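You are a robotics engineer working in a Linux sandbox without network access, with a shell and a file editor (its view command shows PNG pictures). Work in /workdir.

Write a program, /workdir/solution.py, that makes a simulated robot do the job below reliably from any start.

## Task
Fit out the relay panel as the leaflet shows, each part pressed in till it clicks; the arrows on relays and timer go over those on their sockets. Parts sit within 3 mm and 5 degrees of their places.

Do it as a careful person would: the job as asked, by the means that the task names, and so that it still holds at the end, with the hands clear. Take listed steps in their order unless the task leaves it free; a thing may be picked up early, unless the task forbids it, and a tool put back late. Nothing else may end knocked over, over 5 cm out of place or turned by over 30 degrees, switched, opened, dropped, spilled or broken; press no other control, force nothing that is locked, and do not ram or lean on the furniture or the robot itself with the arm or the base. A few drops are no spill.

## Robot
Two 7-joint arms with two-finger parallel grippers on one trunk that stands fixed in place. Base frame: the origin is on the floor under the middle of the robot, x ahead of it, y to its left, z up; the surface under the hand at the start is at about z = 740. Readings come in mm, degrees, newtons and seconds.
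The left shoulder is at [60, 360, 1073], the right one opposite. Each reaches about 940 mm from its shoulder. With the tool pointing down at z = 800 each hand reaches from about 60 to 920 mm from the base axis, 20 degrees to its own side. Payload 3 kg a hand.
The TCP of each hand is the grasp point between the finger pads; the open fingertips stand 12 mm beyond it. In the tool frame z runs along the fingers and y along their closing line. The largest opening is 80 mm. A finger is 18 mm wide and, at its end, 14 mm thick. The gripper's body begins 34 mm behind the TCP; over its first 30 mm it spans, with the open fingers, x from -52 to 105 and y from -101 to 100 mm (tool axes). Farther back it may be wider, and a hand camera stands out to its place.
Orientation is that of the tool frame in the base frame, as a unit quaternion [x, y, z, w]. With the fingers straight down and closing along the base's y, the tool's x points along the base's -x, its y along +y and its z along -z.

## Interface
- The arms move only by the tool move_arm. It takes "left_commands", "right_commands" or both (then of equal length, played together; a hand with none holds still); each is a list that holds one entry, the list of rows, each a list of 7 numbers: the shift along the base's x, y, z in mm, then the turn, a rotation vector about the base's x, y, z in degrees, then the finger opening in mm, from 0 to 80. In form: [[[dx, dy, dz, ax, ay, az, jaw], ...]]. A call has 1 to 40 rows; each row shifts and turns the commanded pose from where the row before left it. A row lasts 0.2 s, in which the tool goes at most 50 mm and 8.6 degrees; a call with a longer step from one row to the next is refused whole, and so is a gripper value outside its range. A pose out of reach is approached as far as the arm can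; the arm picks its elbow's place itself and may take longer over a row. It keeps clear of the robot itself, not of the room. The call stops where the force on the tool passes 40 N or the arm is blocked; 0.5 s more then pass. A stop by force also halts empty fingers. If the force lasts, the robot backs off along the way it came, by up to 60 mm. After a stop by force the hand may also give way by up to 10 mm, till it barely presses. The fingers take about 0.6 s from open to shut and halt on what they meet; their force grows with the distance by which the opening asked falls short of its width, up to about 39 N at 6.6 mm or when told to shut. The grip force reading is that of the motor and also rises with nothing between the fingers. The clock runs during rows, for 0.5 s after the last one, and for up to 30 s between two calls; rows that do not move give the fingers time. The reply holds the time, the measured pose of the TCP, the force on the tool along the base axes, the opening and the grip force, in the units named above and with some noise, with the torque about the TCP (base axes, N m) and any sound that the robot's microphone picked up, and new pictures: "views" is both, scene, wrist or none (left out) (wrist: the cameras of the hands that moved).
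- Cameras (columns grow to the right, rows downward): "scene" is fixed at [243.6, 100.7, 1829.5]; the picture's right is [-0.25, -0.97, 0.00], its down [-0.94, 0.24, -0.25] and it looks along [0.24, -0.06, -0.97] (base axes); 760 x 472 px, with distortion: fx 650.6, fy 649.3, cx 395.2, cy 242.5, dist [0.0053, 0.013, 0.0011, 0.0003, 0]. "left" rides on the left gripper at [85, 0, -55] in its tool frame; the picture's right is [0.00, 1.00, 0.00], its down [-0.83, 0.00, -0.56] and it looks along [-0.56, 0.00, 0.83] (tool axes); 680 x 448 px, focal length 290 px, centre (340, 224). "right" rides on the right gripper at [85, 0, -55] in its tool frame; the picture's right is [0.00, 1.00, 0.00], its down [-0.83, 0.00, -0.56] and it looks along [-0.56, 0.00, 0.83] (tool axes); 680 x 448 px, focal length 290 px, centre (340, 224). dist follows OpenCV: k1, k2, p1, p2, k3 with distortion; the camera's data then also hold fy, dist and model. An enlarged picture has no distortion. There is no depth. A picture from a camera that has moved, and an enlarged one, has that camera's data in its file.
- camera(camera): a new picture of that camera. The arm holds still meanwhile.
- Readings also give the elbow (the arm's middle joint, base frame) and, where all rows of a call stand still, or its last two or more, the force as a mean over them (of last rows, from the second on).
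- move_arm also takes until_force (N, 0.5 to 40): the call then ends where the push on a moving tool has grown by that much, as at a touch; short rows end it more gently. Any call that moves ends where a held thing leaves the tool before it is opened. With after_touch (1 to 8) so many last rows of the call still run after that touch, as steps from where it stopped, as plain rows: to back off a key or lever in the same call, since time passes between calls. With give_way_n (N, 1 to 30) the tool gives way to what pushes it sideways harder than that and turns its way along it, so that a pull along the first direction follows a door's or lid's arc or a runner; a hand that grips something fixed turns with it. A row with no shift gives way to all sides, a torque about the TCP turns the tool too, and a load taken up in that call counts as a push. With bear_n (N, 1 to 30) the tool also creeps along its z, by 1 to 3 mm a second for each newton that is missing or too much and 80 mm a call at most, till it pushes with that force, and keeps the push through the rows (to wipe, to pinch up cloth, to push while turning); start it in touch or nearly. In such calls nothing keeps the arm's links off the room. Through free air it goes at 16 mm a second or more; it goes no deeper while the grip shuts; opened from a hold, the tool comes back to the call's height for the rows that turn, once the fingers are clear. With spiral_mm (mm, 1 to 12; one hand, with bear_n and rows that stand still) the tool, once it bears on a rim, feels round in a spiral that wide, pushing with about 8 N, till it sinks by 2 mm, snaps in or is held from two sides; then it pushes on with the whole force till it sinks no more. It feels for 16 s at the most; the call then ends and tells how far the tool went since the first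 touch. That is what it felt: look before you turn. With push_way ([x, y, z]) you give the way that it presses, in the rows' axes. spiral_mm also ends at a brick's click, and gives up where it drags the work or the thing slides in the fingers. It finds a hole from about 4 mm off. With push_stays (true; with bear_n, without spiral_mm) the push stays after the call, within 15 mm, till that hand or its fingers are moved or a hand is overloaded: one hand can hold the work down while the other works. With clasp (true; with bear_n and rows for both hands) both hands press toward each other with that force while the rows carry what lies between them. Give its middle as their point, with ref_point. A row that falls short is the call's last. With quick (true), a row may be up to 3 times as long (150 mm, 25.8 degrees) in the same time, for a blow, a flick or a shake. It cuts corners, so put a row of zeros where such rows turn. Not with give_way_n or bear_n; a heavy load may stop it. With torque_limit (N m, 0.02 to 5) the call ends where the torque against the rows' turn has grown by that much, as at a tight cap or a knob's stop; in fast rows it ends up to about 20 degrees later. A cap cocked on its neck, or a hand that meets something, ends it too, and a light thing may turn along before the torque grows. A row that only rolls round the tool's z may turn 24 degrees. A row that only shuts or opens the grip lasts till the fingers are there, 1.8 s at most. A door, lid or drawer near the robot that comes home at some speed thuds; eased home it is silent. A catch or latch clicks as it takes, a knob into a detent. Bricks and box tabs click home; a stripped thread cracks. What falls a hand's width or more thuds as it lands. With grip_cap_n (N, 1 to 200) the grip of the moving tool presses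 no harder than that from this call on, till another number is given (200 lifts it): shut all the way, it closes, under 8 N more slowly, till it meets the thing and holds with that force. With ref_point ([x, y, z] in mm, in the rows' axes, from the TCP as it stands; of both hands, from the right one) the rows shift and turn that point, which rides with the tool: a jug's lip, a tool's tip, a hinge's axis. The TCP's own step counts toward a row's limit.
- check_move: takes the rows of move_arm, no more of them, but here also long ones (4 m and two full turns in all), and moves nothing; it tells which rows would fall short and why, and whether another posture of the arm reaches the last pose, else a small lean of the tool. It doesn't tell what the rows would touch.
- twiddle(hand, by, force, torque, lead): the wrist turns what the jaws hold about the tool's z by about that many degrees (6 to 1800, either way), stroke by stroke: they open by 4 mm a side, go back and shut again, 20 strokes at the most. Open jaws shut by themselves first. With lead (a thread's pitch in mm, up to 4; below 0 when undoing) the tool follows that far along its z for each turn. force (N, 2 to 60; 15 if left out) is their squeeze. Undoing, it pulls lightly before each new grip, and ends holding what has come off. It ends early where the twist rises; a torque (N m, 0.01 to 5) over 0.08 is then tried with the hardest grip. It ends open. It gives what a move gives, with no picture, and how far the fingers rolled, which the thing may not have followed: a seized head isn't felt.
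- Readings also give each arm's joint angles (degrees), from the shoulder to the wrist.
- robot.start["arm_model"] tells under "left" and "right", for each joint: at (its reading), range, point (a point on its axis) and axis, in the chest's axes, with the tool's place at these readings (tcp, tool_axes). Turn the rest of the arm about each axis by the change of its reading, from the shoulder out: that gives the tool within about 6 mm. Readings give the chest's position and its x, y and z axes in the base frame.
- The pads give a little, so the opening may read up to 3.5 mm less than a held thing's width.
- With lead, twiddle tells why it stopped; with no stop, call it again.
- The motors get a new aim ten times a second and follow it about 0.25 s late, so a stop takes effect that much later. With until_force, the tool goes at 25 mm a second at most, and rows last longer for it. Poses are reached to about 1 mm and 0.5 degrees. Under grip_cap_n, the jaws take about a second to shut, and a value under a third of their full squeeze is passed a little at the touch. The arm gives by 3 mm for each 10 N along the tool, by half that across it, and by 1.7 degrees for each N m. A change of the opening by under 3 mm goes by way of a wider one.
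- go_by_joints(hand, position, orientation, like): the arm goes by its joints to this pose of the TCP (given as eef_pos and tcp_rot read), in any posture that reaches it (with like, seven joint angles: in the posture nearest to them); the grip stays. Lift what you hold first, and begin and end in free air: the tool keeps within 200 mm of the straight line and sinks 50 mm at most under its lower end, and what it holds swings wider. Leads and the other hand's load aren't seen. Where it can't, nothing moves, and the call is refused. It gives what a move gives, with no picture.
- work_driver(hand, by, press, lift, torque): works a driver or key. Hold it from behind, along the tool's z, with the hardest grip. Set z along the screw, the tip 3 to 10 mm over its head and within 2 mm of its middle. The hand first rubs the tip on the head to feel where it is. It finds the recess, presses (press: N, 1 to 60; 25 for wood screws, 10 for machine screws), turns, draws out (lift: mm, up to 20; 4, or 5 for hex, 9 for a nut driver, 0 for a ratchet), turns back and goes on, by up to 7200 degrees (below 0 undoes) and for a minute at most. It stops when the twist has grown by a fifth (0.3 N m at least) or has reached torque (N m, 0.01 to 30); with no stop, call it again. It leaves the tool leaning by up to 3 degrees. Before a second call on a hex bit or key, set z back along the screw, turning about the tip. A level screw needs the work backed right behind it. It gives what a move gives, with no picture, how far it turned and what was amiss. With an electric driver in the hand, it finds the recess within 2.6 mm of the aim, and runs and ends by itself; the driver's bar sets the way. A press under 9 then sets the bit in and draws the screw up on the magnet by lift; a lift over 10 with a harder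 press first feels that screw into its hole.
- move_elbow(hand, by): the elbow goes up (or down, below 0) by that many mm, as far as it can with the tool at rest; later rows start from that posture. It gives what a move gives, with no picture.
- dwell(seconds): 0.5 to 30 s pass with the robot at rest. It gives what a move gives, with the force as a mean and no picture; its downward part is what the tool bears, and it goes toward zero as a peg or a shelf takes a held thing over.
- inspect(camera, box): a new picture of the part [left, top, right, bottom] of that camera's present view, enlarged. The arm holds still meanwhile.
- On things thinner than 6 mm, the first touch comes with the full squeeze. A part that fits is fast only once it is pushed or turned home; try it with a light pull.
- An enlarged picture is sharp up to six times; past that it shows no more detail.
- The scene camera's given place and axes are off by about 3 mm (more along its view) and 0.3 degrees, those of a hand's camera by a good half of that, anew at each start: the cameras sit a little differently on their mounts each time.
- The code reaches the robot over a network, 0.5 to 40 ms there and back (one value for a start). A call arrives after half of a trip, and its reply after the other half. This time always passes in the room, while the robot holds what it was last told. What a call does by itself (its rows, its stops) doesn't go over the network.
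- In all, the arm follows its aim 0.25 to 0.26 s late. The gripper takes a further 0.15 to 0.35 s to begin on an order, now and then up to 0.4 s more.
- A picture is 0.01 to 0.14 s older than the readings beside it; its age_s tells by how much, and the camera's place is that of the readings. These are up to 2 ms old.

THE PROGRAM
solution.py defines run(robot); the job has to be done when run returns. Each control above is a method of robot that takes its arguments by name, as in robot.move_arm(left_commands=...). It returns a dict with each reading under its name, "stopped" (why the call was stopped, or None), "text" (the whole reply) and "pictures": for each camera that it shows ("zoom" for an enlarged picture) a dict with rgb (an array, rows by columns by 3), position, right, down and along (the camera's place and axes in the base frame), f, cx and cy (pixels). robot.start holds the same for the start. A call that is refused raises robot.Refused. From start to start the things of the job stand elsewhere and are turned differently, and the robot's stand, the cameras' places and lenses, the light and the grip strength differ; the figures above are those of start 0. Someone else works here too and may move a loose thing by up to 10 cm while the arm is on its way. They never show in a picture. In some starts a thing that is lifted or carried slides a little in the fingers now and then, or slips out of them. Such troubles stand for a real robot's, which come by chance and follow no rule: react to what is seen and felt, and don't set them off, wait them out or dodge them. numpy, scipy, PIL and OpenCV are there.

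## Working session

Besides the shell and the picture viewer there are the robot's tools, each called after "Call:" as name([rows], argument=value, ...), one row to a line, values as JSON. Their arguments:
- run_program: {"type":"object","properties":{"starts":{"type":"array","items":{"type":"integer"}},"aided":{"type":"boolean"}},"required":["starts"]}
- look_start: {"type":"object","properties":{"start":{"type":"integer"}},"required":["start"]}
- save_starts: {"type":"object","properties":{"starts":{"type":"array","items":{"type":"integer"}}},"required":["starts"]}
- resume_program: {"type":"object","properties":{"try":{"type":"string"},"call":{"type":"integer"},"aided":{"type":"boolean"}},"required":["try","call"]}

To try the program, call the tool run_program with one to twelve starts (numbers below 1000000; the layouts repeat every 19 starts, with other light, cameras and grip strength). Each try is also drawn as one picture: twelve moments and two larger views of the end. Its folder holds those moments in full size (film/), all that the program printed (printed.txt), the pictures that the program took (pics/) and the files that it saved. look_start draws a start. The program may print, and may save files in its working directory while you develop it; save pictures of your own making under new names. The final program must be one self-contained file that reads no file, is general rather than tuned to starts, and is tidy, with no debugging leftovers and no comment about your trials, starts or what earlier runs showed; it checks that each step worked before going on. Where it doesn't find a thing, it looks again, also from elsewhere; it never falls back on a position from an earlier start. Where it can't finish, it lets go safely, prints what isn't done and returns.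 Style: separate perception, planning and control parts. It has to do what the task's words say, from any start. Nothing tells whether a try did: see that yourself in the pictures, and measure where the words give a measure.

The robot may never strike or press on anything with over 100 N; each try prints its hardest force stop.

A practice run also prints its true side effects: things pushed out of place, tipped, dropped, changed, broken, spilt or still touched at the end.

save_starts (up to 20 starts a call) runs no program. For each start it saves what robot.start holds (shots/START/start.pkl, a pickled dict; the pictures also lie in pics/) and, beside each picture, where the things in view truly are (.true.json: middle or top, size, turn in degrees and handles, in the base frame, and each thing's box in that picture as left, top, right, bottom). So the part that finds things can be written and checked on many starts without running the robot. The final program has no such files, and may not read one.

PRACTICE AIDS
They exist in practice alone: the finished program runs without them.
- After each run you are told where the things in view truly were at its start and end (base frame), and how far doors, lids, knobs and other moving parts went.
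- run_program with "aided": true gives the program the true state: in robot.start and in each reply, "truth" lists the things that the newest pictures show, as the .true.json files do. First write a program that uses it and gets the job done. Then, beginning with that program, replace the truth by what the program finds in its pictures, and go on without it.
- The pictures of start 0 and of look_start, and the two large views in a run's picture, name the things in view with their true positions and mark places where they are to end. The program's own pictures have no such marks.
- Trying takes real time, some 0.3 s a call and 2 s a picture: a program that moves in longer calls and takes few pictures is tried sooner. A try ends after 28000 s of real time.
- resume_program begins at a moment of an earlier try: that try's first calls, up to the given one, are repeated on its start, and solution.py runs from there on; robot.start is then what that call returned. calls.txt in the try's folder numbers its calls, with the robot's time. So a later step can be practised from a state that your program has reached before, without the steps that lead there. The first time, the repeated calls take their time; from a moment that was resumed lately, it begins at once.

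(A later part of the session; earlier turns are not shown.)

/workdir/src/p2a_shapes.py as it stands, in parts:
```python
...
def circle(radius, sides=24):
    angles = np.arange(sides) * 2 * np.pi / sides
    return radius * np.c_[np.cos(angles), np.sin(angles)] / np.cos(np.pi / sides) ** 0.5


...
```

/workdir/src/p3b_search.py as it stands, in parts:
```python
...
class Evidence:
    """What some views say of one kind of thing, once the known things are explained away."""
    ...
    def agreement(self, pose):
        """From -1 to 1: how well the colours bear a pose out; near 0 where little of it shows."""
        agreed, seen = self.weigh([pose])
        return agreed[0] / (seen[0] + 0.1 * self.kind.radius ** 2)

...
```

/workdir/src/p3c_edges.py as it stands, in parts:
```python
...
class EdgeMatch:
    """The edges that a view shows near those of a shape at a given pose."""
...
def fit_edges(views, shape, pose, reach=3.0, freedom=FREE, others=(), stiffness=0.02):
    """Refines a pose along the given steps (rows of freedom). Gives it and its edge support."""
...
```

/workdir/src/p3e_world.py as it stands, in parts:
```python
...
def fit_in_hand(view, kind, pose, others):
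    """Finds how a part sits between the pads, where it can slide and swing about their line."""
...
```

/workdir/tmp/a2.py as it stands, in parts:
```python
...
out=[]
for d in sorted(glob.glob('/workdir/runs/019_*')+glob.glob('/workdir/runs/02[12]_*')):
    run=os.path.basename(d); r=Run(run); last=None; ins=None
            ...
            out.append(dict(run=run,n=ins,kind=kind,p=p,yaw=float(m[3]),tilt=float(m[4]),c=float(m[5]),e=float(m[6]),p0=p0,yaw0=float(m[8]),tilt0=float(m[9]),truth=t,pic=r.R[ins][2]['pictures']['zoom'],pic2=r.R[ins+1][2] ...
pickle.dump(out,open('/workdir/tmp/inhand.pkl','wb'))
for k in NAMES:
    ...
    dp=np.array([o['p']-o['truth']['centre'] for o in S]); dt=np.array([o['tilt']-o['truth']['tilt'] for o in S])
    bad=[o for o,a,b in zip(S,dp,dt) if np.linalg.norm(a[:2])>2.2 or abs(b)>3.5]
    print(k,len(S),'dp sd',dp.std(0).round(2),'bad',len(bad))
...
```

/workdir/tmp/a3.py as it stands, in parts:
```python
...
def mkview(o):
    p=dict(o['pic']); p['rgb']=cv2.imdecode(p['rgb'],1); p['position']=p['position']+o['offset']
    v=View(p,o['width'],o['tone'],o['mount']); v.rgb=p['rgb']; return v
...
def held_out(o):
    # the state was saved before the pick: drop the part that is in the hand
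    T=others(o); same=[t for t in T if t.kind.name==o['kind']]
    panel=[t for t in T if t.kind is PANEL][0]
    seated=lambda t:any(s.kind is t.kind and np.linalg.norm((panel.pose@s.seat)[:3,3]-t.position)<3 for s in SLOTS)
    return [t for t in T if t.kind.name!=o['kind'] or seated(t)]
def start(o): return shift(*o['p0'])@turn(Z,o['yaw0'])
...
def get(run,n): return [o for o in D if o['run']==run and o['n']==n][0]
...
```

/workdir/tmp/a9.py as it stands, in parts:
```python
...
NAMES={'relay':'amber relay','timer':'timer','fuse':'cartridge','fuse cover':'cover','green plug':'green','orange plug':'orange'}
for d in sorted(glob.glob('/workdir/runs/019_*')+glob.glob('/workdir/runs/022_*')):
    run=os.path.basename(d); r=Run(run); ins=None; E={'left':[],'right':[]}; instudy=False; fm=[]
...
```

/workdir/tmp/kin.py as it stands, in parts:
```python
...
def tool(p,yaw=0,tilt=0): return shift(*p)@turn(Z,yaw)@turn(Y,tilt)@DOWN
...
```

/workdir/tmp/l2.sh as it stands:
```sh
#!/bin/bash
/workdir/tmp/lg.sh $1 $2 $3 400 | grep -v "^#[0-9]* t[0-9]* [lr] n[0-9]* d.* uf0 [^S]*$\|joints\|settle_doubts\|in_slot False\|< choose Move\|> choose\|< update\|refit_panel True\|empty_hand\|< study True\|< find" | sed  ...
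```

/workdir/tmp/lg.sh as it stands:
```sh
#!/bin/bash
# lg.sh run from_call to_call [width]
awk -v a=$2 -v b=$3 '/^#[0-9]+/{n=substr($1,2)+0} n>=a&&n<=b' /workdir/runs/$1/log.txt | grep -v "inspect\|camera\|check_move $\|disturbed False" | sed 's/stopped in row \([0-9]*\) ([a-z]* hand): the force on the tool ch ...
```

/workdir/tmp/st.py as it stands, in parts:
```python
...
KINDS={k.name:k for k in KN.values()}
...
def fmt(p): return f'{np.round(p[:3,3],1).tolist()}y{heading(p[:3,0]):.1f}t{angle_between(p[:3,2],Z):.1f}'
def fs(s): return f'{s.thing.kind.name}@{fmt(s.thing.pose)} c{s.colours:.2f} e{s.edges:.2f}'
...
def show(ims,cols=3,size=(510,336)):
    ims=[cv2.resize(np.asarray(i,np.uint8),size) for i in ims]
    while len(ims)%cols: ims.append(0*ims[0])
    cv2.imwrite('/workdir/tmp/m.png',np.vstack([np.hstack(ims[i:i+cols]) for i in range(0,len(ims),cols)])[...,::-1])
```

Call:
run_program(starts=[86,87,88,89,90,91,92,93,94,95,96,97], aided=true)

```text
start 86: the program ran to its end; ended at 1287 s after 784 calls; force stops 0; side effects: none; picture: runs/023_start86/film.png
truly, at the start (base frame, mm): relay panel middle [634.0, -15.0, 759.0], turned -89.0 degrees; cartridge fuse middle [765.0, 88.0, 747.0], turned 125.0 degrees; cartridge fuse middle [460.0, 74.0, 747.0], turned 54.0 degrees; cartridge fuse middle [582.0, 190.0, 757.0], turned 103.0 degrees; fuse cover middle [764.0, 233.0, 772.0], turned -23.0 degrees; amber relay middle [641.0, -388.0, 781.0], turned 66.0 degrees; amber relay middle [779.0, -221.0, 771.0], turned 84.0 degrees; amber relay middle [526.0, -348.0, 781.0], turned 122.0 degrees; blue timer middle [751.0, -304.0, 774.0], turned -26.0 degrees; green terminal plug middle [502.0, -68.0, 754.0], turned -50.0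 degrees; orange terminal plug middle [479.0, -324.0, 755.0], turned 96.0 degrees; fuse board middle [617.0, 275.0, 750.0], turned -88.0 degrees; relay board middle [624.0, -290.0, 752.0], turned -90.0 degrees
truly, at the end (base frame, mm): relay panel middle [633.0, -15.0, 759.0], turned -89.0 degrees; cartridge fuse middle [665.0, 81.0, 773.0], turned 91.0 degrees; cartridge fuse middle [632.0, 81.0, 773.0], turned 91.0 degrees; cartridge fuse middle [599.0, 80.0, 773.0], turned -89.0 degrees; fuse cover middle [632.0, 81.0, 779.0], turned 91.0 degrees; amber relay middle [667.0, -5.0, 787.0], turned -89.0 degrees; amber relay middle [668.0, -69.0, 787.0], turned -90.0 degrees; amber relay middle [599.0, -5.0, 787.0], turned -89.0 degrees; blue timer middle [600.0, -69.0, 789.0], turned -90.0 degrees; green terminal plug middle [664.0, -130.0, 768.0], turned -90.0 degrees; orange terminal plug middle [604.0, -132.0, 768.0], turned -89.0 degrees
#425 timer: things do not lie as they did
#471 timer: the hand was stopped on its way
#472 The timer is out of the fingers.
#560 timer: the hand was stopped on its way
#561 The timer is out of the fingers.
#784 All parts are home.
real 1631 cpu 262

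start 87: the program ran to its end; ended at 1048 s after 666 calls; force stops 0; side effects: none; picture: runs/023_start87/film.png
truly, at the start (base frame, mm): relay panel middle [640.0, -99.0, 759.0], turned -88.0 degrees; cartridge fuse middle [486.0, 51.0, 747.0], turned -100.0 degrees; cartridge fuse middle [783.0, -74.0, 747.0], turned 159.0 degrees; cartridge fuse middle [717.0, 238.0, 757.0], turned -83.0 degrees; fuse cover middle [549.0, 225.0, 775.0], turned 67.0 degrees; amber relay middle [512.0, -156.0, 757.0], turned 136.0 degrees; amber relay middle [602.0, -510.0, 771.0], turned 138.0 degrees; amber relay middle [487.0, -259.0, 757.0], turned 61.0 degrees; blue timer middle [459.0, -328.0, 774.0], turned 141.0 degrees; green terminal plug middle [779.0, -381.0, 754.0], turned 53.0 degrees; orange terminal plug middle [461.0, -397.0, 755.0], turned -145.0 degrees; fuse board middle [624.0, 170.0, 750.0], turned -90.0 degrees; relay board middle [623.0, -384.0, 752.0], turned -89.0 degrees
truly, at the end (base frame, mm): relay panel middle [640.0, -99.0, 759.0], turned -87.0 degrees; cartridge fuse middle [635.0, -3.0, 773.0], turned -87.0 degrees; cartridge fuse middle [602.0, -4.0, 773.0], turned 93.0 degrees; cartridge fuse middle [668.0, -2.0, 773.0], turned -87.0 degrees; fuse cover middle [635.0, -3.0, 779.0], turned -87.0 degrees; amber relay middle [605.0, -90.0, 787.0], turned -87.0 degrees; amber relay middle [673.0, -87.0, 787.0], turned -88.0 degrees; amber relay middle [676.0, -151.0, 787.0], turned -87.0 degrees; blue timer middle [608.0, -154.0, 789.0], turned -87.0 degrees; green terminal plug middle [675.0, -213.0, 768.0], turned -87.0 degrees; orange terminal plug middle [615.0, -216.0, 767.0], turned -88.0 degrees
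#666 All parts are home.
real 1409 cpu 191

start 88: the program ran to its end; ended at 855 s after 557 calls; force stops 0; side effects: none; picture: runs/023_start88/film.png
truly, at the start (base frame, mm): relay panel middle [510.0, 84.0, 759.0], turned -88.0 degrees; cartridge fuse middle [326.0, 257.0, 747.0], turned -114.0 degrees; cartridge fuse middle [331.0, 98.0, 747.0], turned 140.0 degrees; cartridge fuse middle [390.0, 181.0, 747.0], turned -47.0 degrees; fuse cover middle [493.0, 398.0, 775.0], turned -170.0 degrees; amber relay middle [642.0, -150.0, 757.0], turned -110.0 degrees; amber relay middle [311.0, 176.0, 771.0], turned 178.0 degrees; amber relay middle [404.0, -310.0, 771.0], turned 149.0 degrees; blue timer middle [477.0, -274.0, 784.0], turned -144.0 degrees; green terminal plug middle [369.0, -59.0, 754.0], turned 153.0 degrees; orange terminal plug middle [607.0, -220.0, 755.0], turned -122.0 degrees; fuse board middle [441.0, 387.0, 750.0], turned -79.0 degrees; relay board middle [474.0, -190.0, 752.0], turned -90.0 degrees; relay panel leaflet middle [812.0, 19.0, 873.0], turned -81.0 degrees
truly, at the end (base frame, mm): relay panel middle [509.0, 84.0, 759.0], turned -88.0 degrees; cartridge fuse middle [538.0, 182.0, 773.0], turned 92.0 degrees; cartridge fuse middle [505.0, 180.0, 773.0], turned 92.0 degrees; cartridge fuse middle [472.0, 179.0, 773.0], turned -88.0 degrees; fuse cover middle [505.0, 180.0, 779.0], turned -88.0 degrees; amber relay middle [474.0, 93.0, 787.0], turned -88.0 degrees; amber relay middle [544.0, 32.0, 787.0], turned -88.0 degrees; amber relay middle [542.0, 95.0, 787.0], turned -88.0 degrees; blue timer middle [476.0, 29.0, 789.0], turned -88.0 degrees; green terminal plug middle [542.0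, -31.0, 768.0], turned -88.0 degrees; orange terminal plug middle [482.0, -33.0, 768.0], turned -88.0 degrees
#557 All parts are home.
real 1216 cpu 140

start 89: the program ran to its end; ended at 930 s after 587 calls; force stops 0; side effects: none; picture: runs/023_start89/film.png
truly, at the start (base frame, mm): relay panel middle [608.0, 26.0, 759.0], turned 11.0 degrees; cartridge fuse middle [428.0, 201.0, 747.0], turned -18.0 degrees; cartridge fuse middle [410.0, 90.0, 747.0], turned -146.0 degrees; cartridge fuse middle [537.0, 370.0, 757.0], turned -6.0 degrees; fuse cover middle [654.0, 379.0, 775.0], turned -5.0 degrees; amber relay middle [410.0, -157.0, 771.0], turned 78.0 degrees; amber relay middle [432.0, -274.0, 771.0], turned -86.0 degrees; amber relay middle [591.0, -374.0, 781.0], turned -40.0 degrees; blue timer middle [716.0, -277.0, 774.0], turned -172.0 degrees; green terminal plug middle [665.0, -170.0, 747.0], turned -172.0 degrees; orange terminal plug middle [460.0, -124.0, 755.0], turned -72.0 degrees; relay board middle [574.0, -290.0, 752.0], turned -90.0 degrees; fuse board middle [602.0, 279.0, 750.0], turned -87.0 degrees; relay panel leaflet middle [912.0, -64.0, 873.0], turned -89.0 degrees
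truly, at the end (base frame, mm): relay panel middle [608.0, 26.0, 759.0], turned 11.0 degrees; cartridge fuse middle [514.0, 8.0, 773.0], turned -169.0 degrees; cartridge fuse middle [508.0, 41.0, 773.0], turned 11.0 degrees; cartridge fuse middle [520.0, -24.0, 773.0], turned 11.0 degrees; fuse cover middle [513.0, 8.0, 779.0], turned 11.0 degrees; amber relay middle [592.0, 58.0, 787.0], turned 11.0 degrees; amber relay middle [654.0, 70.0, 787.0], turned 11.0 degrees; amber relay middle [604.0, -9.0, 787.0], turned 10.0 degrees; blue timer middle [667.0, 3.0, 789.0], turned 11.0 degrees; green terminal plug middle [716.0, 78.0, 767.0], turned 11.0 degrees; orange terminal plug middle [728.0, 19.0, 768.0], turned 10.0 degrees
#587 All parts are home.
real 1307 cpu 168

start 90: the program ran to its end; ended at 933 s after 606 calls; force stops 0; side effects: none; picture: runs/023_start90/film.png
truly, at the start (base frame, mm): relay panel middle [665.0, -91.0, 759.0], turned 173.0 degrees; cartridge fuse middle [743.0, 60.0, 747.0], turned 179.0 degrees; cartridge fuse middle [532.0, 87.0, 747.0], turned 125.0 degrees; cartridge fuse middle [530.0, 172.0, 747.0], turned -108.0 degrees; fuse cover middle [729.0, 212.0, 775.0], turned -80.0 degrees; amber relay middle [795.0, -281.0, 771.0], turned 76.0 degrees; amber relay middle [635.0, -382.0, 781.0], turned 70.0 degrees; amber relay middle [511.0, -288.0, 771.0], turned 23.0 degrees; blue timer middle [779.0, -411.0, 784.0], turned -85.0 degrees; green terminal plug middle [603.0, -254.0, 754.0], turned -124.0 degrees; orange terminal plug middle [507.0, -399.0, 755.0], turned -81.0 degrees; relay board middle [674.0, -390.0, 752.0], turned -90.0 degrees; fuse board middle [674.0, 170.0, 750.0], turned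 -90.0 degrees
truly, at the end (base frame, mm): relay panel middle [664.0, -91.0, 759.0], turned 173.0 degrees; cartridge fuse middle [764.0, -70.0, 773.0], turned 173.0 degrees; cartridge fuse middle [756.0, -136.0, 773.0], turned 173.0 degrees; cartridge fuse middle [760.0, -103.0, 773.0], turned -7.0 degrees; fuse cover middle [759.0, -103.0, 779.0], turned -7.0 degrees; amber relay middle [670.0, -126.0, 787.0], turned 173.0 degrees; amber relay middle [606.0, -119.0, 787.0], turned 173.0 degrees; amber relay middle [678.0, -59.0, 787.0], turned 173.0 degrees; blue timer middle [615.0, -51.0, 789.0], turned 174.0 degrees; green terminal plug middle [546.0, -107.0, 767.0], turned 173.0 degrees; orange terminal plug middle [553.0, -48.0, 767.0], turned 173.0 degrees
#144 back fuse: things do not lie as they did
#606 All parts are home.
real 1283 cpu 153

start 91: the program ran to its end; ended at 805 s after 532 calls; force stops 0; side effects: none; picture: runs/023_start91/film.png
truly, at the start (base frame, mm): relay panel middle [551.0, -14.0, 759.0], turned -87.0 degrees; cartridge fuse middle [313.0, 126.0, 747.0], turned -102.0 degrees; cartridge fuse middle [333.0, 221.0, 747.0], turned 129.0 degrees; cartridge fuse middle [595.0, 253.0, 757.0], turned 79.0 degrees; fuse cover middle [411.0, 375.0, 771.0], turned 108.0 degrees; amber relay middle [335.0, -279.0, 771.0], turned -116.0 degrees; amber relay middle [360.0, -84.0, 771.0], turned 157.0 degrees; amber relay middle [303.0, -201.0, 771.0], turned 97.0 degrees; blue timer middle [389.0, -8.0, 774.0], turned -106.0 degrees; green terminal plug middle [532.0, -364.0, 764.0], turned 5.0 degrees; orange terminal plug middle [499.0, -421.0, 747.0], turned 55.0 degrees; fuse board middle [505.0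, 270.0, 750.0], turned -88.0 degrees; relay board middle [462.0, -291.0, 752.0], turned -92.0 degrees; relay panel leaflet middle [765.0, -28.0, 873.0], turned -94.0 degrees
truly, at the end (base frame, mm): relay panel middle [550.0, -14.0, 759.0], turned -87.0 degrees; cartridge fuse middle [578.0, 83.0, 773.0], turned -87.0 degrees; cartridge fuse middle [512.0, 81.0, 773.0], turned 93.0 degrees; cartridge fuse middle [545.0, 82.0, 773.0], turned 93.0 degrees; fuse cover middle [545.0, 82.0, 779.0], turned 93.0 degrees; amber relay middle [586.0, -66.0, 787.0], turned -87.0 degrees; amber relay middle [583.0, -2.0, 787.0], turned -87.0 degrees; amber relay middle [515.0, -5.0, 787.0], turned -87.0 degrees; blue timer middle [518.0, -69.0, 789.0], turned -87.0 degrees; green terminal plug middle [585.0, -128.0, 768.0], turned -88.0 degrees; orange terminal plug middle [525.0, -131.0, 767.0], turned -87.0 degrees
#532 All parts are home.
real 1195 cpu 137

start 92: the program ran to its end; ended at 805 s after 539 calls; force stops 0; side effects: none; picture: runs/023_start92/film.png
truly, at the start (base frame, mm): relay panel middle [517.0, -99.0, 759.0], turned -83.0 degrees; cartridge fuse middle [673.0, 112.0, 747.0], turned 114.0 degrees; cartridge fuse middle [383.0, 69.0, 747.0], turned 119.0 degrees; cartridge fuse middle [444.0, 258.0, 757.0], turned 81.0 degrees; fuse cover middle [571.0, 286.0, 773.0], turned 69.0 degrees; amber relay middle [360.0, -292.0, 771.0], turned -46.0 degrees; amber relay middle [366.0, -438.0, 771.0], turned -160.0 degrees; amber relay middle [533.0, -293.0, 781.0], turned -34.0 degrees; blue timer middle [637.0, -335.0, 784.0], turned 65.0 degrees; green terminal plug middle [510.0, -519.0, 747.0], turned 16.0 degrees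; orange terminal plug middle [548.0, -465.0, 764.0], turned -54.0 degrees; relay panel leaflet middle [851.0, 11.0, 873.0], turned -89.0 degrees; relay board middle [524.0, -390.0, 752.0], turned -90.0 degrees; fuse board middle [524.0, 170.0, 750.0], turned -90.0 degrees
truly, at the end (base frame, mm): relay panel middle [516.0, -99.0, 759.0], turned -83.0 degrees; cartridge fuse middle [538.0, -1.0, 773.0], turned 97.0 degrees; cartridge fuse middle [472.0, -8.0, 773.0], turned 97.0 degrees; cartridge fuse middle [505.0, -4.0, 773.0], turned 97.0 degrees; fuse cover middle [505.0, -4.0, 779.0], turned -83.0 degrees; amber relay middle [549.0, -85.0, 787.0], turned -83.0 degrees; amber relay middle [481.0, -93.0, 787.0], turned -83.0 degrees; amber relay middle [556.0, -149.0, 787.0], turned -84.0 degrees; blue timer middle [489.0, -157.0, 789.0], turned -84.0 degrees; green terminal plug middle [559.0, -211.0, 768.0], turned -83.0 degrees; orange terminal plug middle [500.0, -218.0, 768.0], turned -84.0 degrees
#436 green plug X1: the hand met something on its way down
#437 The green plug is out of the fingers.
#539 All parts are home.
real 1199 cpu 138

start 93: the program ran to its end; ended at 908 s after 579 calls; force stops 0; side effects: none; picture: runs/023_start93/film.png
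truly, at the start (base frame, mm): relay panel middle [548.0, 36.0, 759.0], turned 161.0 degrees; cartridge fuse middle [372.0, 252.0, 747.0], turned 80.0 degrees; cartridge fuse middle [609.0, 240.0, 757.0], turned -133.0 degrees; cartridge fuse middle [484.0, 389.0, 753.0], turned 81.0 degrees; fuse cover middle [564.0, 362.0, 775.0], turned -24.0 degrees; amber relay middle [542.0, -176.0, 771.0], turned -110.0 degrees; amber relay middle [431.0, -143.0, 771.0], turned 99.0 degrees; amber relay middle [384.0, -352.0, 771.0], turned 7.0 degrees; blue timer middle [595.0, -347.0, 784.0], turned 102.0 degrees; green terminal plug middle [659.0, -122.0, 754.0], turned 77.0 degrees; orange terminal plug middle [524.0, -121.0, 755.0], turned 21.0 degrees; fuse board middle [524.0, 270.0, 750.0], turned -90.0 degrees; relay board middle [533.0, -297.0, 752.0], turned -93.0 degrees; relay panel leaflet middle [842.0, 6.0, 873.0], turned -90.0 degrees
truly, at the end (base frame, mm): relay panel middle [548.0, 36.0, 759.0], turned 161.0 degrees; cartridge fuse middle [629.0, -26.0, 773.0], turned -19.0 degrees; cartridge fuse middle [639.0, 5.0, 773.0], turned -19.0 degrees; cartridge fuse middle [650.0, 36.0, 773.0], turned 161.0 degrees; fuse cover middle [639.0, 5.0, 779.0], turned -19.0 degrees; amber relay middle [486.0, 22.0, 787.0], turned 161.0 degrees; amber relay middle [546.0, 1.0, 787.0], turned 161.0 degrees; amber relay middle [568.0, 65.0, 787.0], turned 161.0 degrees; blue timer middle [508.0, 86.0, 789.0], turned 161.0 degrees; green terminal plug middle [429.0, 45.0, 767.0], turned 161.0 degrees; orange terminal plug middle [448.0, 102.0, 767.0], turned 161.0 degrees
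#260 fuse cover: things do not lie as they did
#579 All parts are home.
real 1324 cpu 164

start 94: the program ran to its end; ended at 1118 s after 675 calls; force stops 0; side effects: none; picture: runs/023_start94/film.png
truly, at the start (base frame, mm): relay panel middle [639.0, -125.0, 759.0], turned -88.0 degrees; cartridge fuse middle [616.0, 143.0, 757.0], turned 31.0 degrees; cartridge fuse middle [513.0, -29.0, 747.0], turned -78.0 degrees; cartridge fuse middle [775.0, 93.0, 747.0], turned -56.0 degrees; fuse cover middle [568.0, 267.0, 775.0], turned -120.0 degrees; amber relay middle [767.0, -81.0, 771.0], turned 54.0 degrees; amber relay middle [623.0, -408.0, 777.0], turned 90.0 degrees; amber relay middle [489.0, -111.0, 771.0], turned 82.0 degrees; blue timer middle [477.0, -293.0, 774.0], turned 165.0 degrees; green terminal plug middle [757.0, -422.0, 754.0], turned 116.0 degrees; orange terminal plug middle [472.0, -482.0, 754.0], turned 122.0 degrees; relay board middle [624.0, -390.0, 752.0], turned -90.0 degrees; fuse board middle [606.0, 191.0, 750.0], turned -90.0 degrees
truly, at the end (base frame, mm): relay panel middle [639.0, -125.0, 759.0], turned -89.0 degrees; cartridge fuse middle [603.0, -30.0, 773.0], turned 91.0 degrees; cartridge fuse middle [669.0, -29.0, 773.0], turned -89.0 degrees; cartridge fuse middle [636.0, -29.0, 773.0], turned -89.0 degrees; fuse cover middle [636.0, -29.0, 779.0], turned 92.0 degrees; amber relay middle [674.0, -178.0, 787.0], turned -89.0 degrees; amber relay middle [605.0, -116.0, 787.0], turned -89.0 degrees; amber relay middle [673.0, -114.0, 787.0], turned -88.0 degrees; blue timer middle [606.0, -180.0, 789.0], turned -88.0 degrees; green terminal plug middle [672.0, -240.0, 767.0], turned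 -88.0 degrees; orange terminal plug middle [612.0, -242.0, 767.0], turned -89.0 degrees
#675 All parts are home.
real 1507 cpu 222

start 95: the program ran to its end; ended at 1036 s after 636 calls; force stops 0; side effects: none; picture: runs/023_start95/film.png
truly, at the start (base frame, mm): relay panel middle [490.0, 44.0, 759.0], turned -90.0 degrees; cartridge fuse middle [557.0, 285.0, 757.0], turned 103.0 degrees; cartridge fuse middle [353.0, 317.0, 755.0], turned -11.0 degrees; cartridge fuse middle [331.0, 133.0, 747.0], turned -155.0 degrees; fuse cover middle [397.0, 440.0, 770.0], turned 107.0 degrees; amber relay middle [549.0, -103.0, 770.0], turned 175.0 degrees; amber relay middle [607.0, -169.0, 771.0], turned 143.0 degrees; green terminal plug middle [620.0, -274.0, 754.0], turned -38.0 degrees; orange terminal plug middle [363.0, -8.0, 755.0], turned -20.0 degrees; fuse board middle [477.0, 317.0, 750.0], turned -91.0 degrees; relay panel leaflet middle [814.0, -5.0, 873.0], turned -110.0 degrees; relay board middle [474.0, -240.0, 752.0], turned -90.0 degrees
truly, at the end (base frame, mm): relay panel middle [488.0, 46.0, 759.0], turned -89.0 degrees; cartridge fuse middle [454.0, 141.0, 773.0], turned 91.0 degrees; cartridge fuse middle [520.0, 142.0, 773.0], turned 91.0 degrees; cartridge fuse middle [487.0, 142.0, 773.0], turned 91.0 degrees; fuse cover middle [487.0, 141.0, 779.0], turned -89.0 degrees; amber relay middle [454.0, 55.0, 787.0], turned -89.0 degrees; amber relay middle [522.0, 56.0, 787.0], turned -89.0 degrees; amber relay middle [523.0, -8.0, 787.0], turned -89.0 degrees; blue timer middle [455.0, -9.0, 789.0], turned -90.0 degrees; green terminal plug middle [519.0, -70.0, 768.0], turned -89.0 degrees; orange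 terminal plug middle [459.0, -71.0, 768.0], turned -89.0 degrees
#636 All parts are home.
real 1442 cpu 206

start 96: the program ran to its end; ended at 1723 s after 985 calls; force stops 0; side effects: none; picture: runs/023_start96/film.png
truly, at the start (base frame, mm): relay panel middle [528.0, -87.0, 759.0], turned -4.0 degrees; cartridge fuse middle [421.0, 117.0, 757.0], turned 22.0 degrees; cartridge fuse middle [676.0, 93.0, 747.0], turned -156.0 degrees; cartridge fuse middle [491.0, 103.0, 757.0], turned 98.0 degrees; fuse cover middle [607.0, 196.0, 775.0], turned -95.0 degrees; amber relay middle [542.0, -283.0, 781.0], turned 159.0 degrees; amber relay middle [388.0, -409.0, 771.0], turned -87.0 degrees; amber relay middle [358.0, -289.0, 757.0], turned -109.0 degrees; blue timer middle [641.0, -430.0, 784.0], turned 59.0 degrees; green terminal plug middle [488.0, -404.0, 757.0], turned -122.0 degrees; orange terminal plug middle [435.0, -229.0, 754.0], turned 54.0 degrees; relay board middle [531.0, -381.0, 752.0], turned -89.0 degrees; fuse board middle [526.0, 176.0, 750.0], turned -86.0 degrees
truly, at the end (base frame, mm): relay panel middle [528.0, -88.0, 759.0], turned -4.0 degrees; cartridge fuse middle [433.0, -81.0, 773.0], turned 176.0 degrees; cartridge fuse middle [431.0, -114.0, 773.0], turned -4.0 degrees; cartridge fuse middle [435.0, -48.0, 773.0], turned 176.0 degrees; fuse cover middle [432.0, -81.0, 779.0], turned 176.0 degrees; amber relay middle [520.0, -53.0, 787.0], turned -4.0 degrees; amber relay middle [584.0, -57.0, 787.0], turned -4.0 degrees; amber relay middle [516.0, -121.0, 787.0], turned -4.0 degrees; blue timer middle [580.0, -125.0, 789.0], turned -4.0 degrees; green terminal plug middle [646.0, -65.0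, 767.0], turned -4.0 degrees; orange terminal plug middle [642.0, -125.0, 767.0], turned -4.0 degrees
#472 relay K3: things do not lie as they did
#648 timer: the hand met something on its way down
#649 The timer is out of the fingers.
#985 All parts are home.
real 1935 cpu 376

start 97: the program ran to its end; ended at 692 s after 473 calls; force stops 0; side effects: none; picture: runs/023_start97/film.png
truly, at the start (base frame, mm): relay panel middle [654.0, 90.0, 759.0], turned -90.0 degrees; cartridge fuse middle [465.0, 203.0, 747.0], turned -57.0 degrees; cartridge fuse middle [540.0, 110.0, 747.0], turned 174.0 degrees; cartridge fuse middle [732.0, 455.0, 757.0], turned -137.0 degrees; fuse cover middle [575.0, 338.0, 775.0], turned 100.0 degrees; amber relay middle [488.0, -313.0, 771.0], turned -139.0 degrees; amber relay middle [769.0, 62.0, 771.0], turned -93.0 degrees; amber relay middle [476.0, 54.0, 771.0], turned 7.0 degrees; blue timer middle [768.0, -76.0, 774.0], turned -149.0 degrees; green terminal plug middle [711.0, -257.0, 764.0], turned -112.0 degrees; orange terminal plug middle [570.0, -269.0, 764.0], turned -163.0 degrees; relay board middle [606.0, -194.0, 752.0], turned -86.0 degrees; fuse board middle [645.0, 387.0, 750.0], turned -88.0 degrees
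truly, at the end (base frame, mm): relay panel middle [653.0, 90.0, 759.0], turned -90.0 degrees; cartridge fuse middle [686.0, 186.0, 773.0], turned -90.0 degrees; cartridge fuse middle [620.0, 186.0, 773.0], turned 90.0 degrees; cartridge fuse middle [653.0, 186.0, 773.0], turned -90.0 degrees; fuse cover middle [653.0, 186.0, 779.0], turned 90.0 degrees; amber relay middle [619.0, 100.0, 787.0], turned -90.0 degrees; amber relay middle [687.0, 36.0, 787.0], turned -89.0 degrees; amber relay middle [687.0, 100.0, 787.0], turned -90.0 degrees; blue timer middle [619.0, 36.0, 789.0], turned -90.0 degrees; green terminal plug middle [684.0, -25.0, 768.0], turned -90.0 degrees; orange terminal plug middle [623.0, -26.0, 768.0], turned -89.0 degrees
#473 All parts are home.
real 1090 cpu 135
```

```bash
cd /workdir; sed -i "s#glob.glob('/workdir/runs/019_\*')+glob.glob('/workdir/runs/022_\*')#glob.glob('/workdir/runs/'+sys.argv[1]+'_*')#" tmp/a9.py tmp/a6.py; OMP_NUM_THREADS=1 python3 tmp/a9.py 023;  OMP_NUM_THREADS=1 python3 tmp/a6.py 023; grep -c "press_in False" runs/023_*/log.txt | tr '\n' ' '; sed -e "s#glob.glob('/workdir/runs/019_\*')+glob.glob('/workdir/runs/02\[12\]_\*')#glob.glob('/workdir/runs/'+sys.argv[1]+'_*')#; s#inhand.pkl#inhand2.pkl#; s#or abs(b)>3.5\]#or abs(b)>3.5 and k!='fuse']#" tmp/a2.py > tmp/a2b.py; OMP_NUM_THREADS=1 python3 tmp/a2b.py 023
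```

```text
start86 ['0.80', '0.77'] l n5 med[0.0, -0.4, 0.0, 0.93] max[0.5, 0.8, 0.6] r n12 med[-0.1, -0.4, -0.35, 0.94] max[0.5, 1.2, 0.8]
start87 ['0.82', '0.74'] l n4 med[0.35, -0.2, -0.35, 0.9] max[0.8, 0.6, 0.7] r n10 med[0.15, -0.3, -0.3, 0.93] max[0.5, 1.0, 0.7]
start88 ['0.81', '0.75'] l n8 med[-0.6, -0.1, -0.05, 0.92] max[1.0, 0.7, 0.9] r n3 med[-0.9, 0.0, -0.4, 0.95] max[1.2, 0.2, 0.7]
start89 ['0.79', '0.81'] l n7 med[0.3, -0.2, -0.4, 0.95] max[0.5, 0.5, 0.7] r n5 med[0.3, -0.3, 0.0, 0.93] max[0.4, 0.7, 0.7]
start90 ['0.83', '0.80'] l n2 med[-0.5, 0.35, -0.2, 0.88] max[0.7, 0.4, 0.5] r n11 med[-0.3, 0.2, 0.0, 0.95] max[0.6, 0.5, 0.8]
start91 ['0.79', '0.79'] l n7 med[-0.1, -0.1, -0.3, 0.92] max[0.6, 0.6, 1.2] r n4 med[-0.15, -0.05, 0.25, 0.94] max[0.5, 0.3, 0.7]
start92 ['0.80', '0.74'] l n5 med[0.2, -0.3, -0.1, 0.92] max[0.3, 0.4, 0.3] r n6 med[0.05, 0.1, 0.35, 0.93] max[0.3, 0.3, 0.7]
start93 ['0.79', '0.73'] l n10 med[0.4, 0.45, -0.4, 0.88] max[0.8, 0.7, 0.8] r n3 med[0.0, 0.3, 0.3, 0.93] max[0.1, 0.8, 0.5]
start94 ['0.80', '0.81'] l n7 med[0.2, 0.5, -0.3, 0.93] max[0.8, 0.7, 0.8] r n7 med[-0.1, 0.3, 0.1, 0.93] max[0.5, 0.5, 0.9]
start95 ['0.73', '0.80'] l n12 med[0.05, 0.1, -0.75, 0.92] max[0.5, 0.7, 1.2] r n2 med[0.2, 0.0, -0.25, 0.92] max[0.4, 0.3, 0.5]
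start96 ['0.82', '0.81'] l n13 med[0.3, -0.3, -0.3, 0.94] max[0.6, 1.3, 1.2] r n8 med[0.2, -0.2, -0.1, 0.92] max[0.8, 0.5, 0.7]
start97 ['0.81', '0.79'] l n6 med[-0.15, 0.1, -0.3, 0.92] max[0.4, 0.1, 0.5] r n4 med[-0.4, -0.05, 0.35, 0.93] max[0.6, 0.4, 0.9]
023_start86 473 timer z 834.7 panel frame [147. 146.] from [331. 186.] to [121. 145.] inland 355 went 13 756.5
runs/023_start86/log.txt:0 runs/023_start87/log.txt:0 runs/023_start88/log.txt:0 runs/023_start89/log.txt:1 runs/023_start90/log.txt:0 runs/023_start91/log.txt:0 runs/023_start92/log.txt:0 runs/023_start93/log.txt:0 runs/023_start94/log.txt:0 runs/023_start95/log.txt:0 runs/023_start96/log.txt:0 runs/023_start97/log.txt:0 relay 86 dp sd [0.42 0.43 0.44] bad 2
    023_start95 457 [ 0.9  1.7 -1. ] tilt 0.2 4 from [ 5.6 10.1 -1.3] 0.2 c 0.71 e 0.96
    023_start95 462 [ 0.9  0.8 -0.4] tilt 0.2 4 from [ 0.9  0.8 -0.5] 0.2 c 0.71 e 0.96
timer 27 dp sd [0.42 0.61 0.48] bad 0
fuse 81 dp sd [0.44 0.54 0.42] bad 1
    023_start94 188 [-2.1 -2.6 -1.4] tilt 0.3 24 from [-0.7 -0.2 -0.6] 0.3 c -0.46 e 0.94
fuse cover 26 dp sd [0.32 0.27 0.29] bad 0
green plug 31 dp sd [0.5  0.76 0.38] bad 1
    023_start92 432 [-0.4  2.1  0.3] tilt 8.0 0 from [-0.3  0.   0.1] 0.2 c 0.67 e 1.0
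orange plug 27 dp sd [0.47 0.47 0.43] bad 0
```

View /workdir/runs/023_start96/film.png

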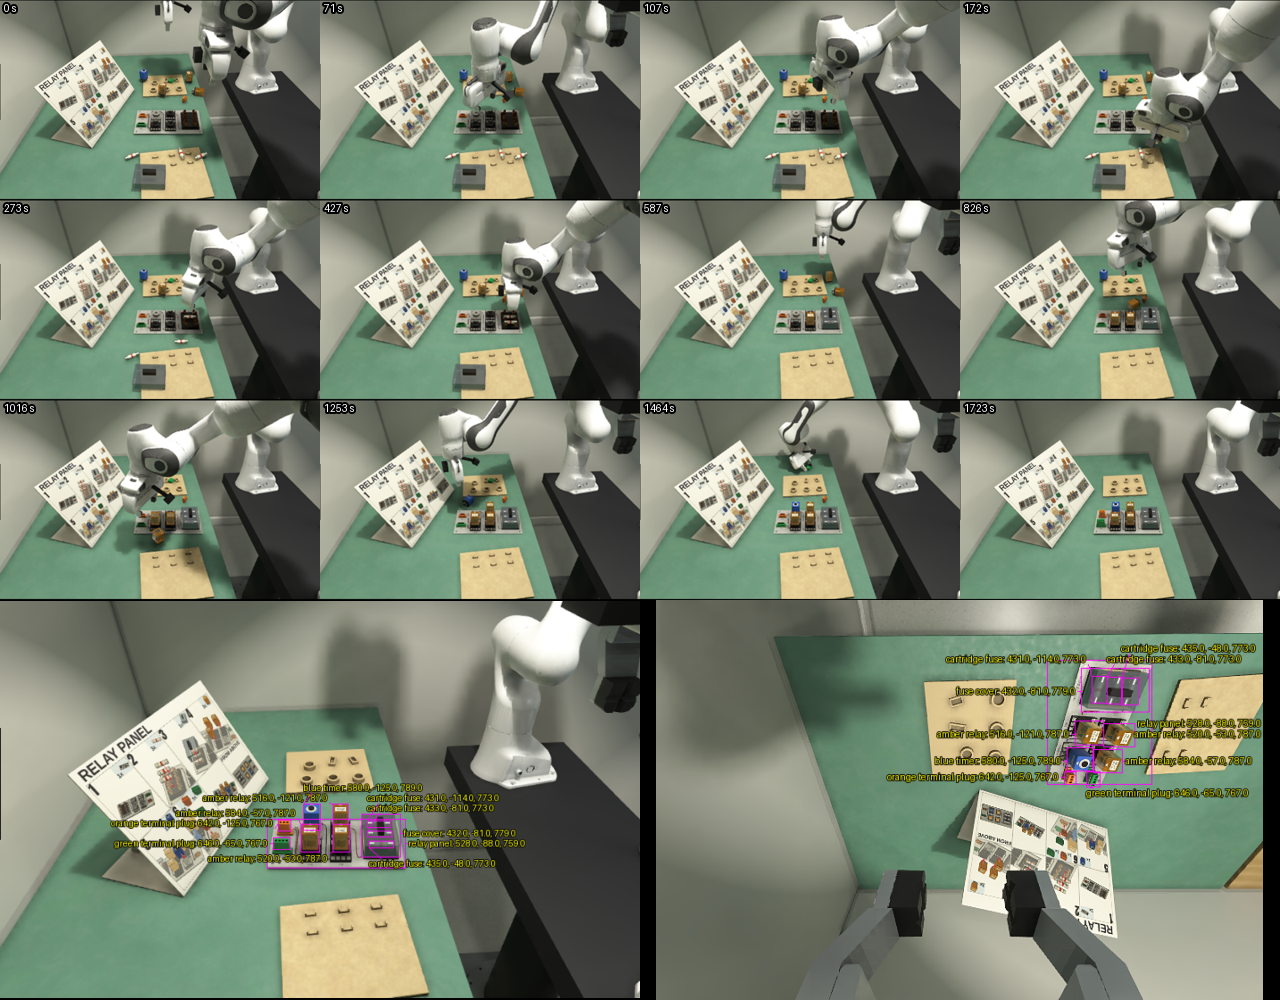

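```bash
cd /workdir; sh tmp/l2.sh 023_start92 420 440 200; echo; sh tmp/l2.sh 023_start94 186 196 200; echo; n=$(grep -B12 "press_in False" runs/023_start89/log.txt | grep -o "^#[0-9]*" | tail -1 | tr -d '#'); sh tmp/l2.sh 023_start89 $((n-14)) $((n+16)) 200; sed -i 's/inhand.pkl/inhand2.pkl/' tmp/a3.py; cat > tmp/a5.py <<'E'
import sys
A=sys.argv[1:]; sys.argv=['x','y']
exec(open('/workdir/tmp/a3.py').read())
ims=[]
for run,n in zip(A[::2],map(int,A[1::2])):
    o=get(run,n); v=mkview(o); kind=KINDS[o['kind']]; T=[t for t in held_out(o) if not t.kind.flat]
    s=fit_in_hand(v,kind,start(o),T); pose=s.thing.pose
    p2,e2=fit_edges([v],kind.shape,start(o),2.0,np.c_[v.tool[:3,:3].T,np.zeros((3,3))],T)
    print(run,n,fs(s),'| plain',fmt(p2),round(e2,2),Evidence(kind,[v],T).agreement(p2).round(2),'| was c',o['c'],'e',o['e'],o['p'],o['truth']['centre'],o['truth']['tilt'],o['truth']['yaw'],o['yaw0'])
    im=v.rgb.copy(); m=EdgeMatch(v,kind.shape,pose,1,T)
    for p in m.pixels: cv2.circle(im,tuple(np.rint(p).astype(int)),1,(0,255,255),-1)
    ims.append(im)
show(ims)
E
OMP_NUM_THREADS=1 python3 tmp/a5.py 023_start94 188 023_start92 432 023_start95 457
```

```text
#421 t621 r n8 d[0.0, 0.0, 22.0] uf20 -> [513.1, -530.9, 779.1] F[1.0, -0.4, 0.5] w31.7 
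#431 t648 r n6 d[0.0, 0.0, -30.0] uf6 -> [724.7, -377.8, 807.8] F[-0.2, -0.2, -0.1] w31.7 
< fit_in_hand S(green plug@[724.6, -366.9, 795.3]y-180.0t8.0 c0.67 e1.00)
< choose_for_held Move(green plug@[724.6, -366.9, 795.3]y-180.0t8.0 right grasp[-0.1, 9.0, 14.1] lean48.2 w32.1 gap0.0  rel8.0 -> [726.0, -369.0, 754.3]y180.0t0.0 None c1.9) 
#436 t654 r n6 d[0.0, 0.0, -30.0] uf6 -> [725.3, -376.5, 835.7] F[0.4, 0.6, -0.2] w0.2 stopped in row 3 (right hand): the held thing left the tool; the commanded pose is now the meas
PRINT green plug X1: the hand met something on its way down
PRINT The green plug is out of the fingers.
#438 t657 r n7 d[0.0, 0.0, 34.3] uf10 -> [725.3, -376.5, 870.3] F[0.6, -0.1, 0.3] w0.2 
> look_round [725.2, -376.4, 835.9]

#187 t291 l n7 d[0.0, 0.0, -31.1] uf6 -> [756.8, 75.0, 796.2] F[0.1, 0.4, 0.0] w13.2 
< fit_in_hand S(fuse@[742.9, 51.4, 788.6]y-120.2t0.3 c-0.46 e0.94)
< choose_for_held Move(fuse@[742.9, 51.4, 788.6]y-120.2t0.3 left grasp[-27.4, 0.1, 7.3] lean27.2 w13.7 gap0.0  rel8.0 -> [744.0, 54.0, 747.2]y-120.0t0.0 None c4.4) 
> put_down
#190 t293 l n2 d[1.3, 2.5, -4.3] uf4 -> [757.8, 78.1, 791.7] F[-0.5, -0.3, -0.8] w13.2 
#191 t295 l n9 d[-0.0, -0.1, -33.1] uf4 -> [758.0, 78.1, 758.4] F[-0.2, 0.2, 0.2] w13.2 
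#192 t298 l n12 d[-0.1, -0.1, -7.0] uf2 -> [758.3, 78.0, 755.2] F[-0.3, -0.3, 0.3] w13.2 STOP10
> let_go
#194 t302 l n11 d[0.0, 0.0, 42.0] uf6 -> [758.2, 77.5, 796.3] F[-0.3, 0.7, 0.3] w30.4 
> study fuse@[744.6, 54.2, 747.9]y-119.8t0.0

#507 t800 r n10 d[0.0, 0.0, -46.0] uf6 -> [715.9, 78.4, 822.2] F[-0.4, -0.4, 0.5] w14.3 
< fit_in_hand S(green plug@[715.6, 78.5, 809.8]y11.1t0.2 c0.86 e0.95)
< choose_for_held Move(green plug@[715.6, 78.5, 809.8]y11.1t0.2 right grasp[0.5, -0.1, 12.2] lean0.0 w15.0 gap0.0  rel8.0 -> [715.6, 77.7, 768.3]y10.9t0.0 green plug X1 c3.8) 
> press_in
#511 t803 r n2 d[0.0, -0.4, -4.9] uf4 -> [716.4, 77.4, 816.6] F[-0.9, 0.1, -0.3] w14.3 
#512 t804 r n6 d[-0.1, 0.1, -20.7] uf4 -> [716.7, 77.7, 797.0] F[0.5, 0.5, -0.4] w14.3 
< fit_in_hand S(green plug@[716.0, 77.5, 784.5]y10.6t0.2 c0.86 e0.95)
#515 t807 r n4 d[0.8, -0.2, -2.9] uf4 -> [716.8, 77.3, 794.1] F[-0.9, -0.8, -0.9] w14.3 
#516 t811 r n25 d[0.0, 0.0, -19.4] uf17 -> [717.0, 77.7, 787.5] F[-1.4, -0.3, 1.0] w14.3 stopped in row 18 (right hand): the force on the tool changed by as much as was asked; the comm
#517 t815 r n20 d[0.0, 0.0, -15.4] uf23 -> [717.4, 77.8, 787.8] F[-2.3, 0.0, 3.8] w14.3 stopped in row 15 (right hand): the force on the tool changed by as much as was asked; the comm
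#518 t819 r n23 d[0.0, 0.0, -18.1] uf28 -> [716.9, 77.8, 787.3] F[-1.8, -0.6, 3.7] w14.3 stopped in row 19 (right hand): the force on the tool changed by as much as was asked; the comm
< press_in False 
#520 t822 r n8 d[0.0, 0.0, 22.0] uf20 -> [717.9, 77.0, 808.7] F[-0.4, 0.8, 0.2] w14.3 
#522 t824 r n1 d[-0.6, 0.2, -0.0] uf6 -> [716.5, 76.9, 837.4] F[-0.2, 0.9, -0.5] w14.3 
#523 t826 r n4 d[0.0, 0.3, -15.6] uf6 -> [716.5, 77.7, 822.3] F[-0.2, 0.0, 0.1] w14.3 
< fit_in_hand S(green plug@[716.1, 77.9, 809.9]y11.3t0.4 c0.86 e0.95)
< choose_for_held Move(green plug@[716.1, 77.9, 809.9]y11.3t0.4 right grasp[0.6, -0.1, 12.3] lean0.0 w15.0 gap0.0  rel8.0 -> [716.0, 77.5, 768.3]y10.8t0.0 green plug X1 c3.8) 
> press_in
#527 t828 r n2 d[0.1, -0.2, -5.1] uf4 -> [716.6, 77.6, 817.7] F[0.1, 0.2, 0.2] w14.3 
#528 t830 r n6 d[0.0, -0.0, -21.0] uf4 -> [716.5, 77.4, 795.7] F[-0.8, 0.8, -0.1] w14.3 
< fit_in_hand S(green plug@[715.8, 77.2, 783.3]y10.8t0.4 c0.87 e0.95)
#531 t832 r n3 d[0.6, -0.3, -2.6] uf4 -> [717.3, 77.4, 793.7] F[0.2, 0.7, -0.3] w14.3 
#532 t837 r n25 d[0.0, 0.0, -19.3] uf16 -> [717.4, 77.8, 787.7] F[-0.3, -1.1, 0.9] w14.3 stopped in row 19 (right hand): the force on the tool changed by as much as was asked; the comm
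#533 t840 r n20 d[0.0, 0.0, -15.6] uf23 -> [717.3, 77.8, 787.6] F[-1.5, -1.2, 3.0] w14.3 stopped in row 17 (right hand): the force on the tool changed by as much as was asked; the comm
#534 t846 r n23 d[0.0, 0.0, -17.9] uf29 -> [716.9, 77.8, 779.9] F[-15.6, -7.9, 23.4] w14.3  heard: snap
< press_in True 
> let_go
023_start94 188 fuse@[743.6, 52.4, 788.8]y-120.2t0.0 c-0.43 e0.94 | plain [743.3, 51.7, 788.7]y-120.2t0.0 0.95 -0.45 | was c -0.46 e 0.94 [742.9  51.4 788.6] [745.0, 54.0, 790.0] 24 60.0 -120.2
023_start92 432 green plug@[724.6, -366.8, 795.3]y-180.0t8.0 c0.67 e1.00 | plain [724.6, -368.8, 795.0]y-180.0t0.0 1.0 0.57 | was c 0.67 e 1.0 [ 724.6 -366.9  795.3] [725.0, -369.0, 795.0] 0 -180.0 -180.0
023_start95 457 relay@[641.0, 134.6, 813.0]y-119.5t0.0 c0.71 e0.96 | plain [645.7, 142.9, 812.6]y-119.5t0.0 0.67 0.2 | was c 0.71 e 0.96 [640.9 134.7 813. ] [640.0, 133.0, 814.0] 4 -120.0 -119.5
```

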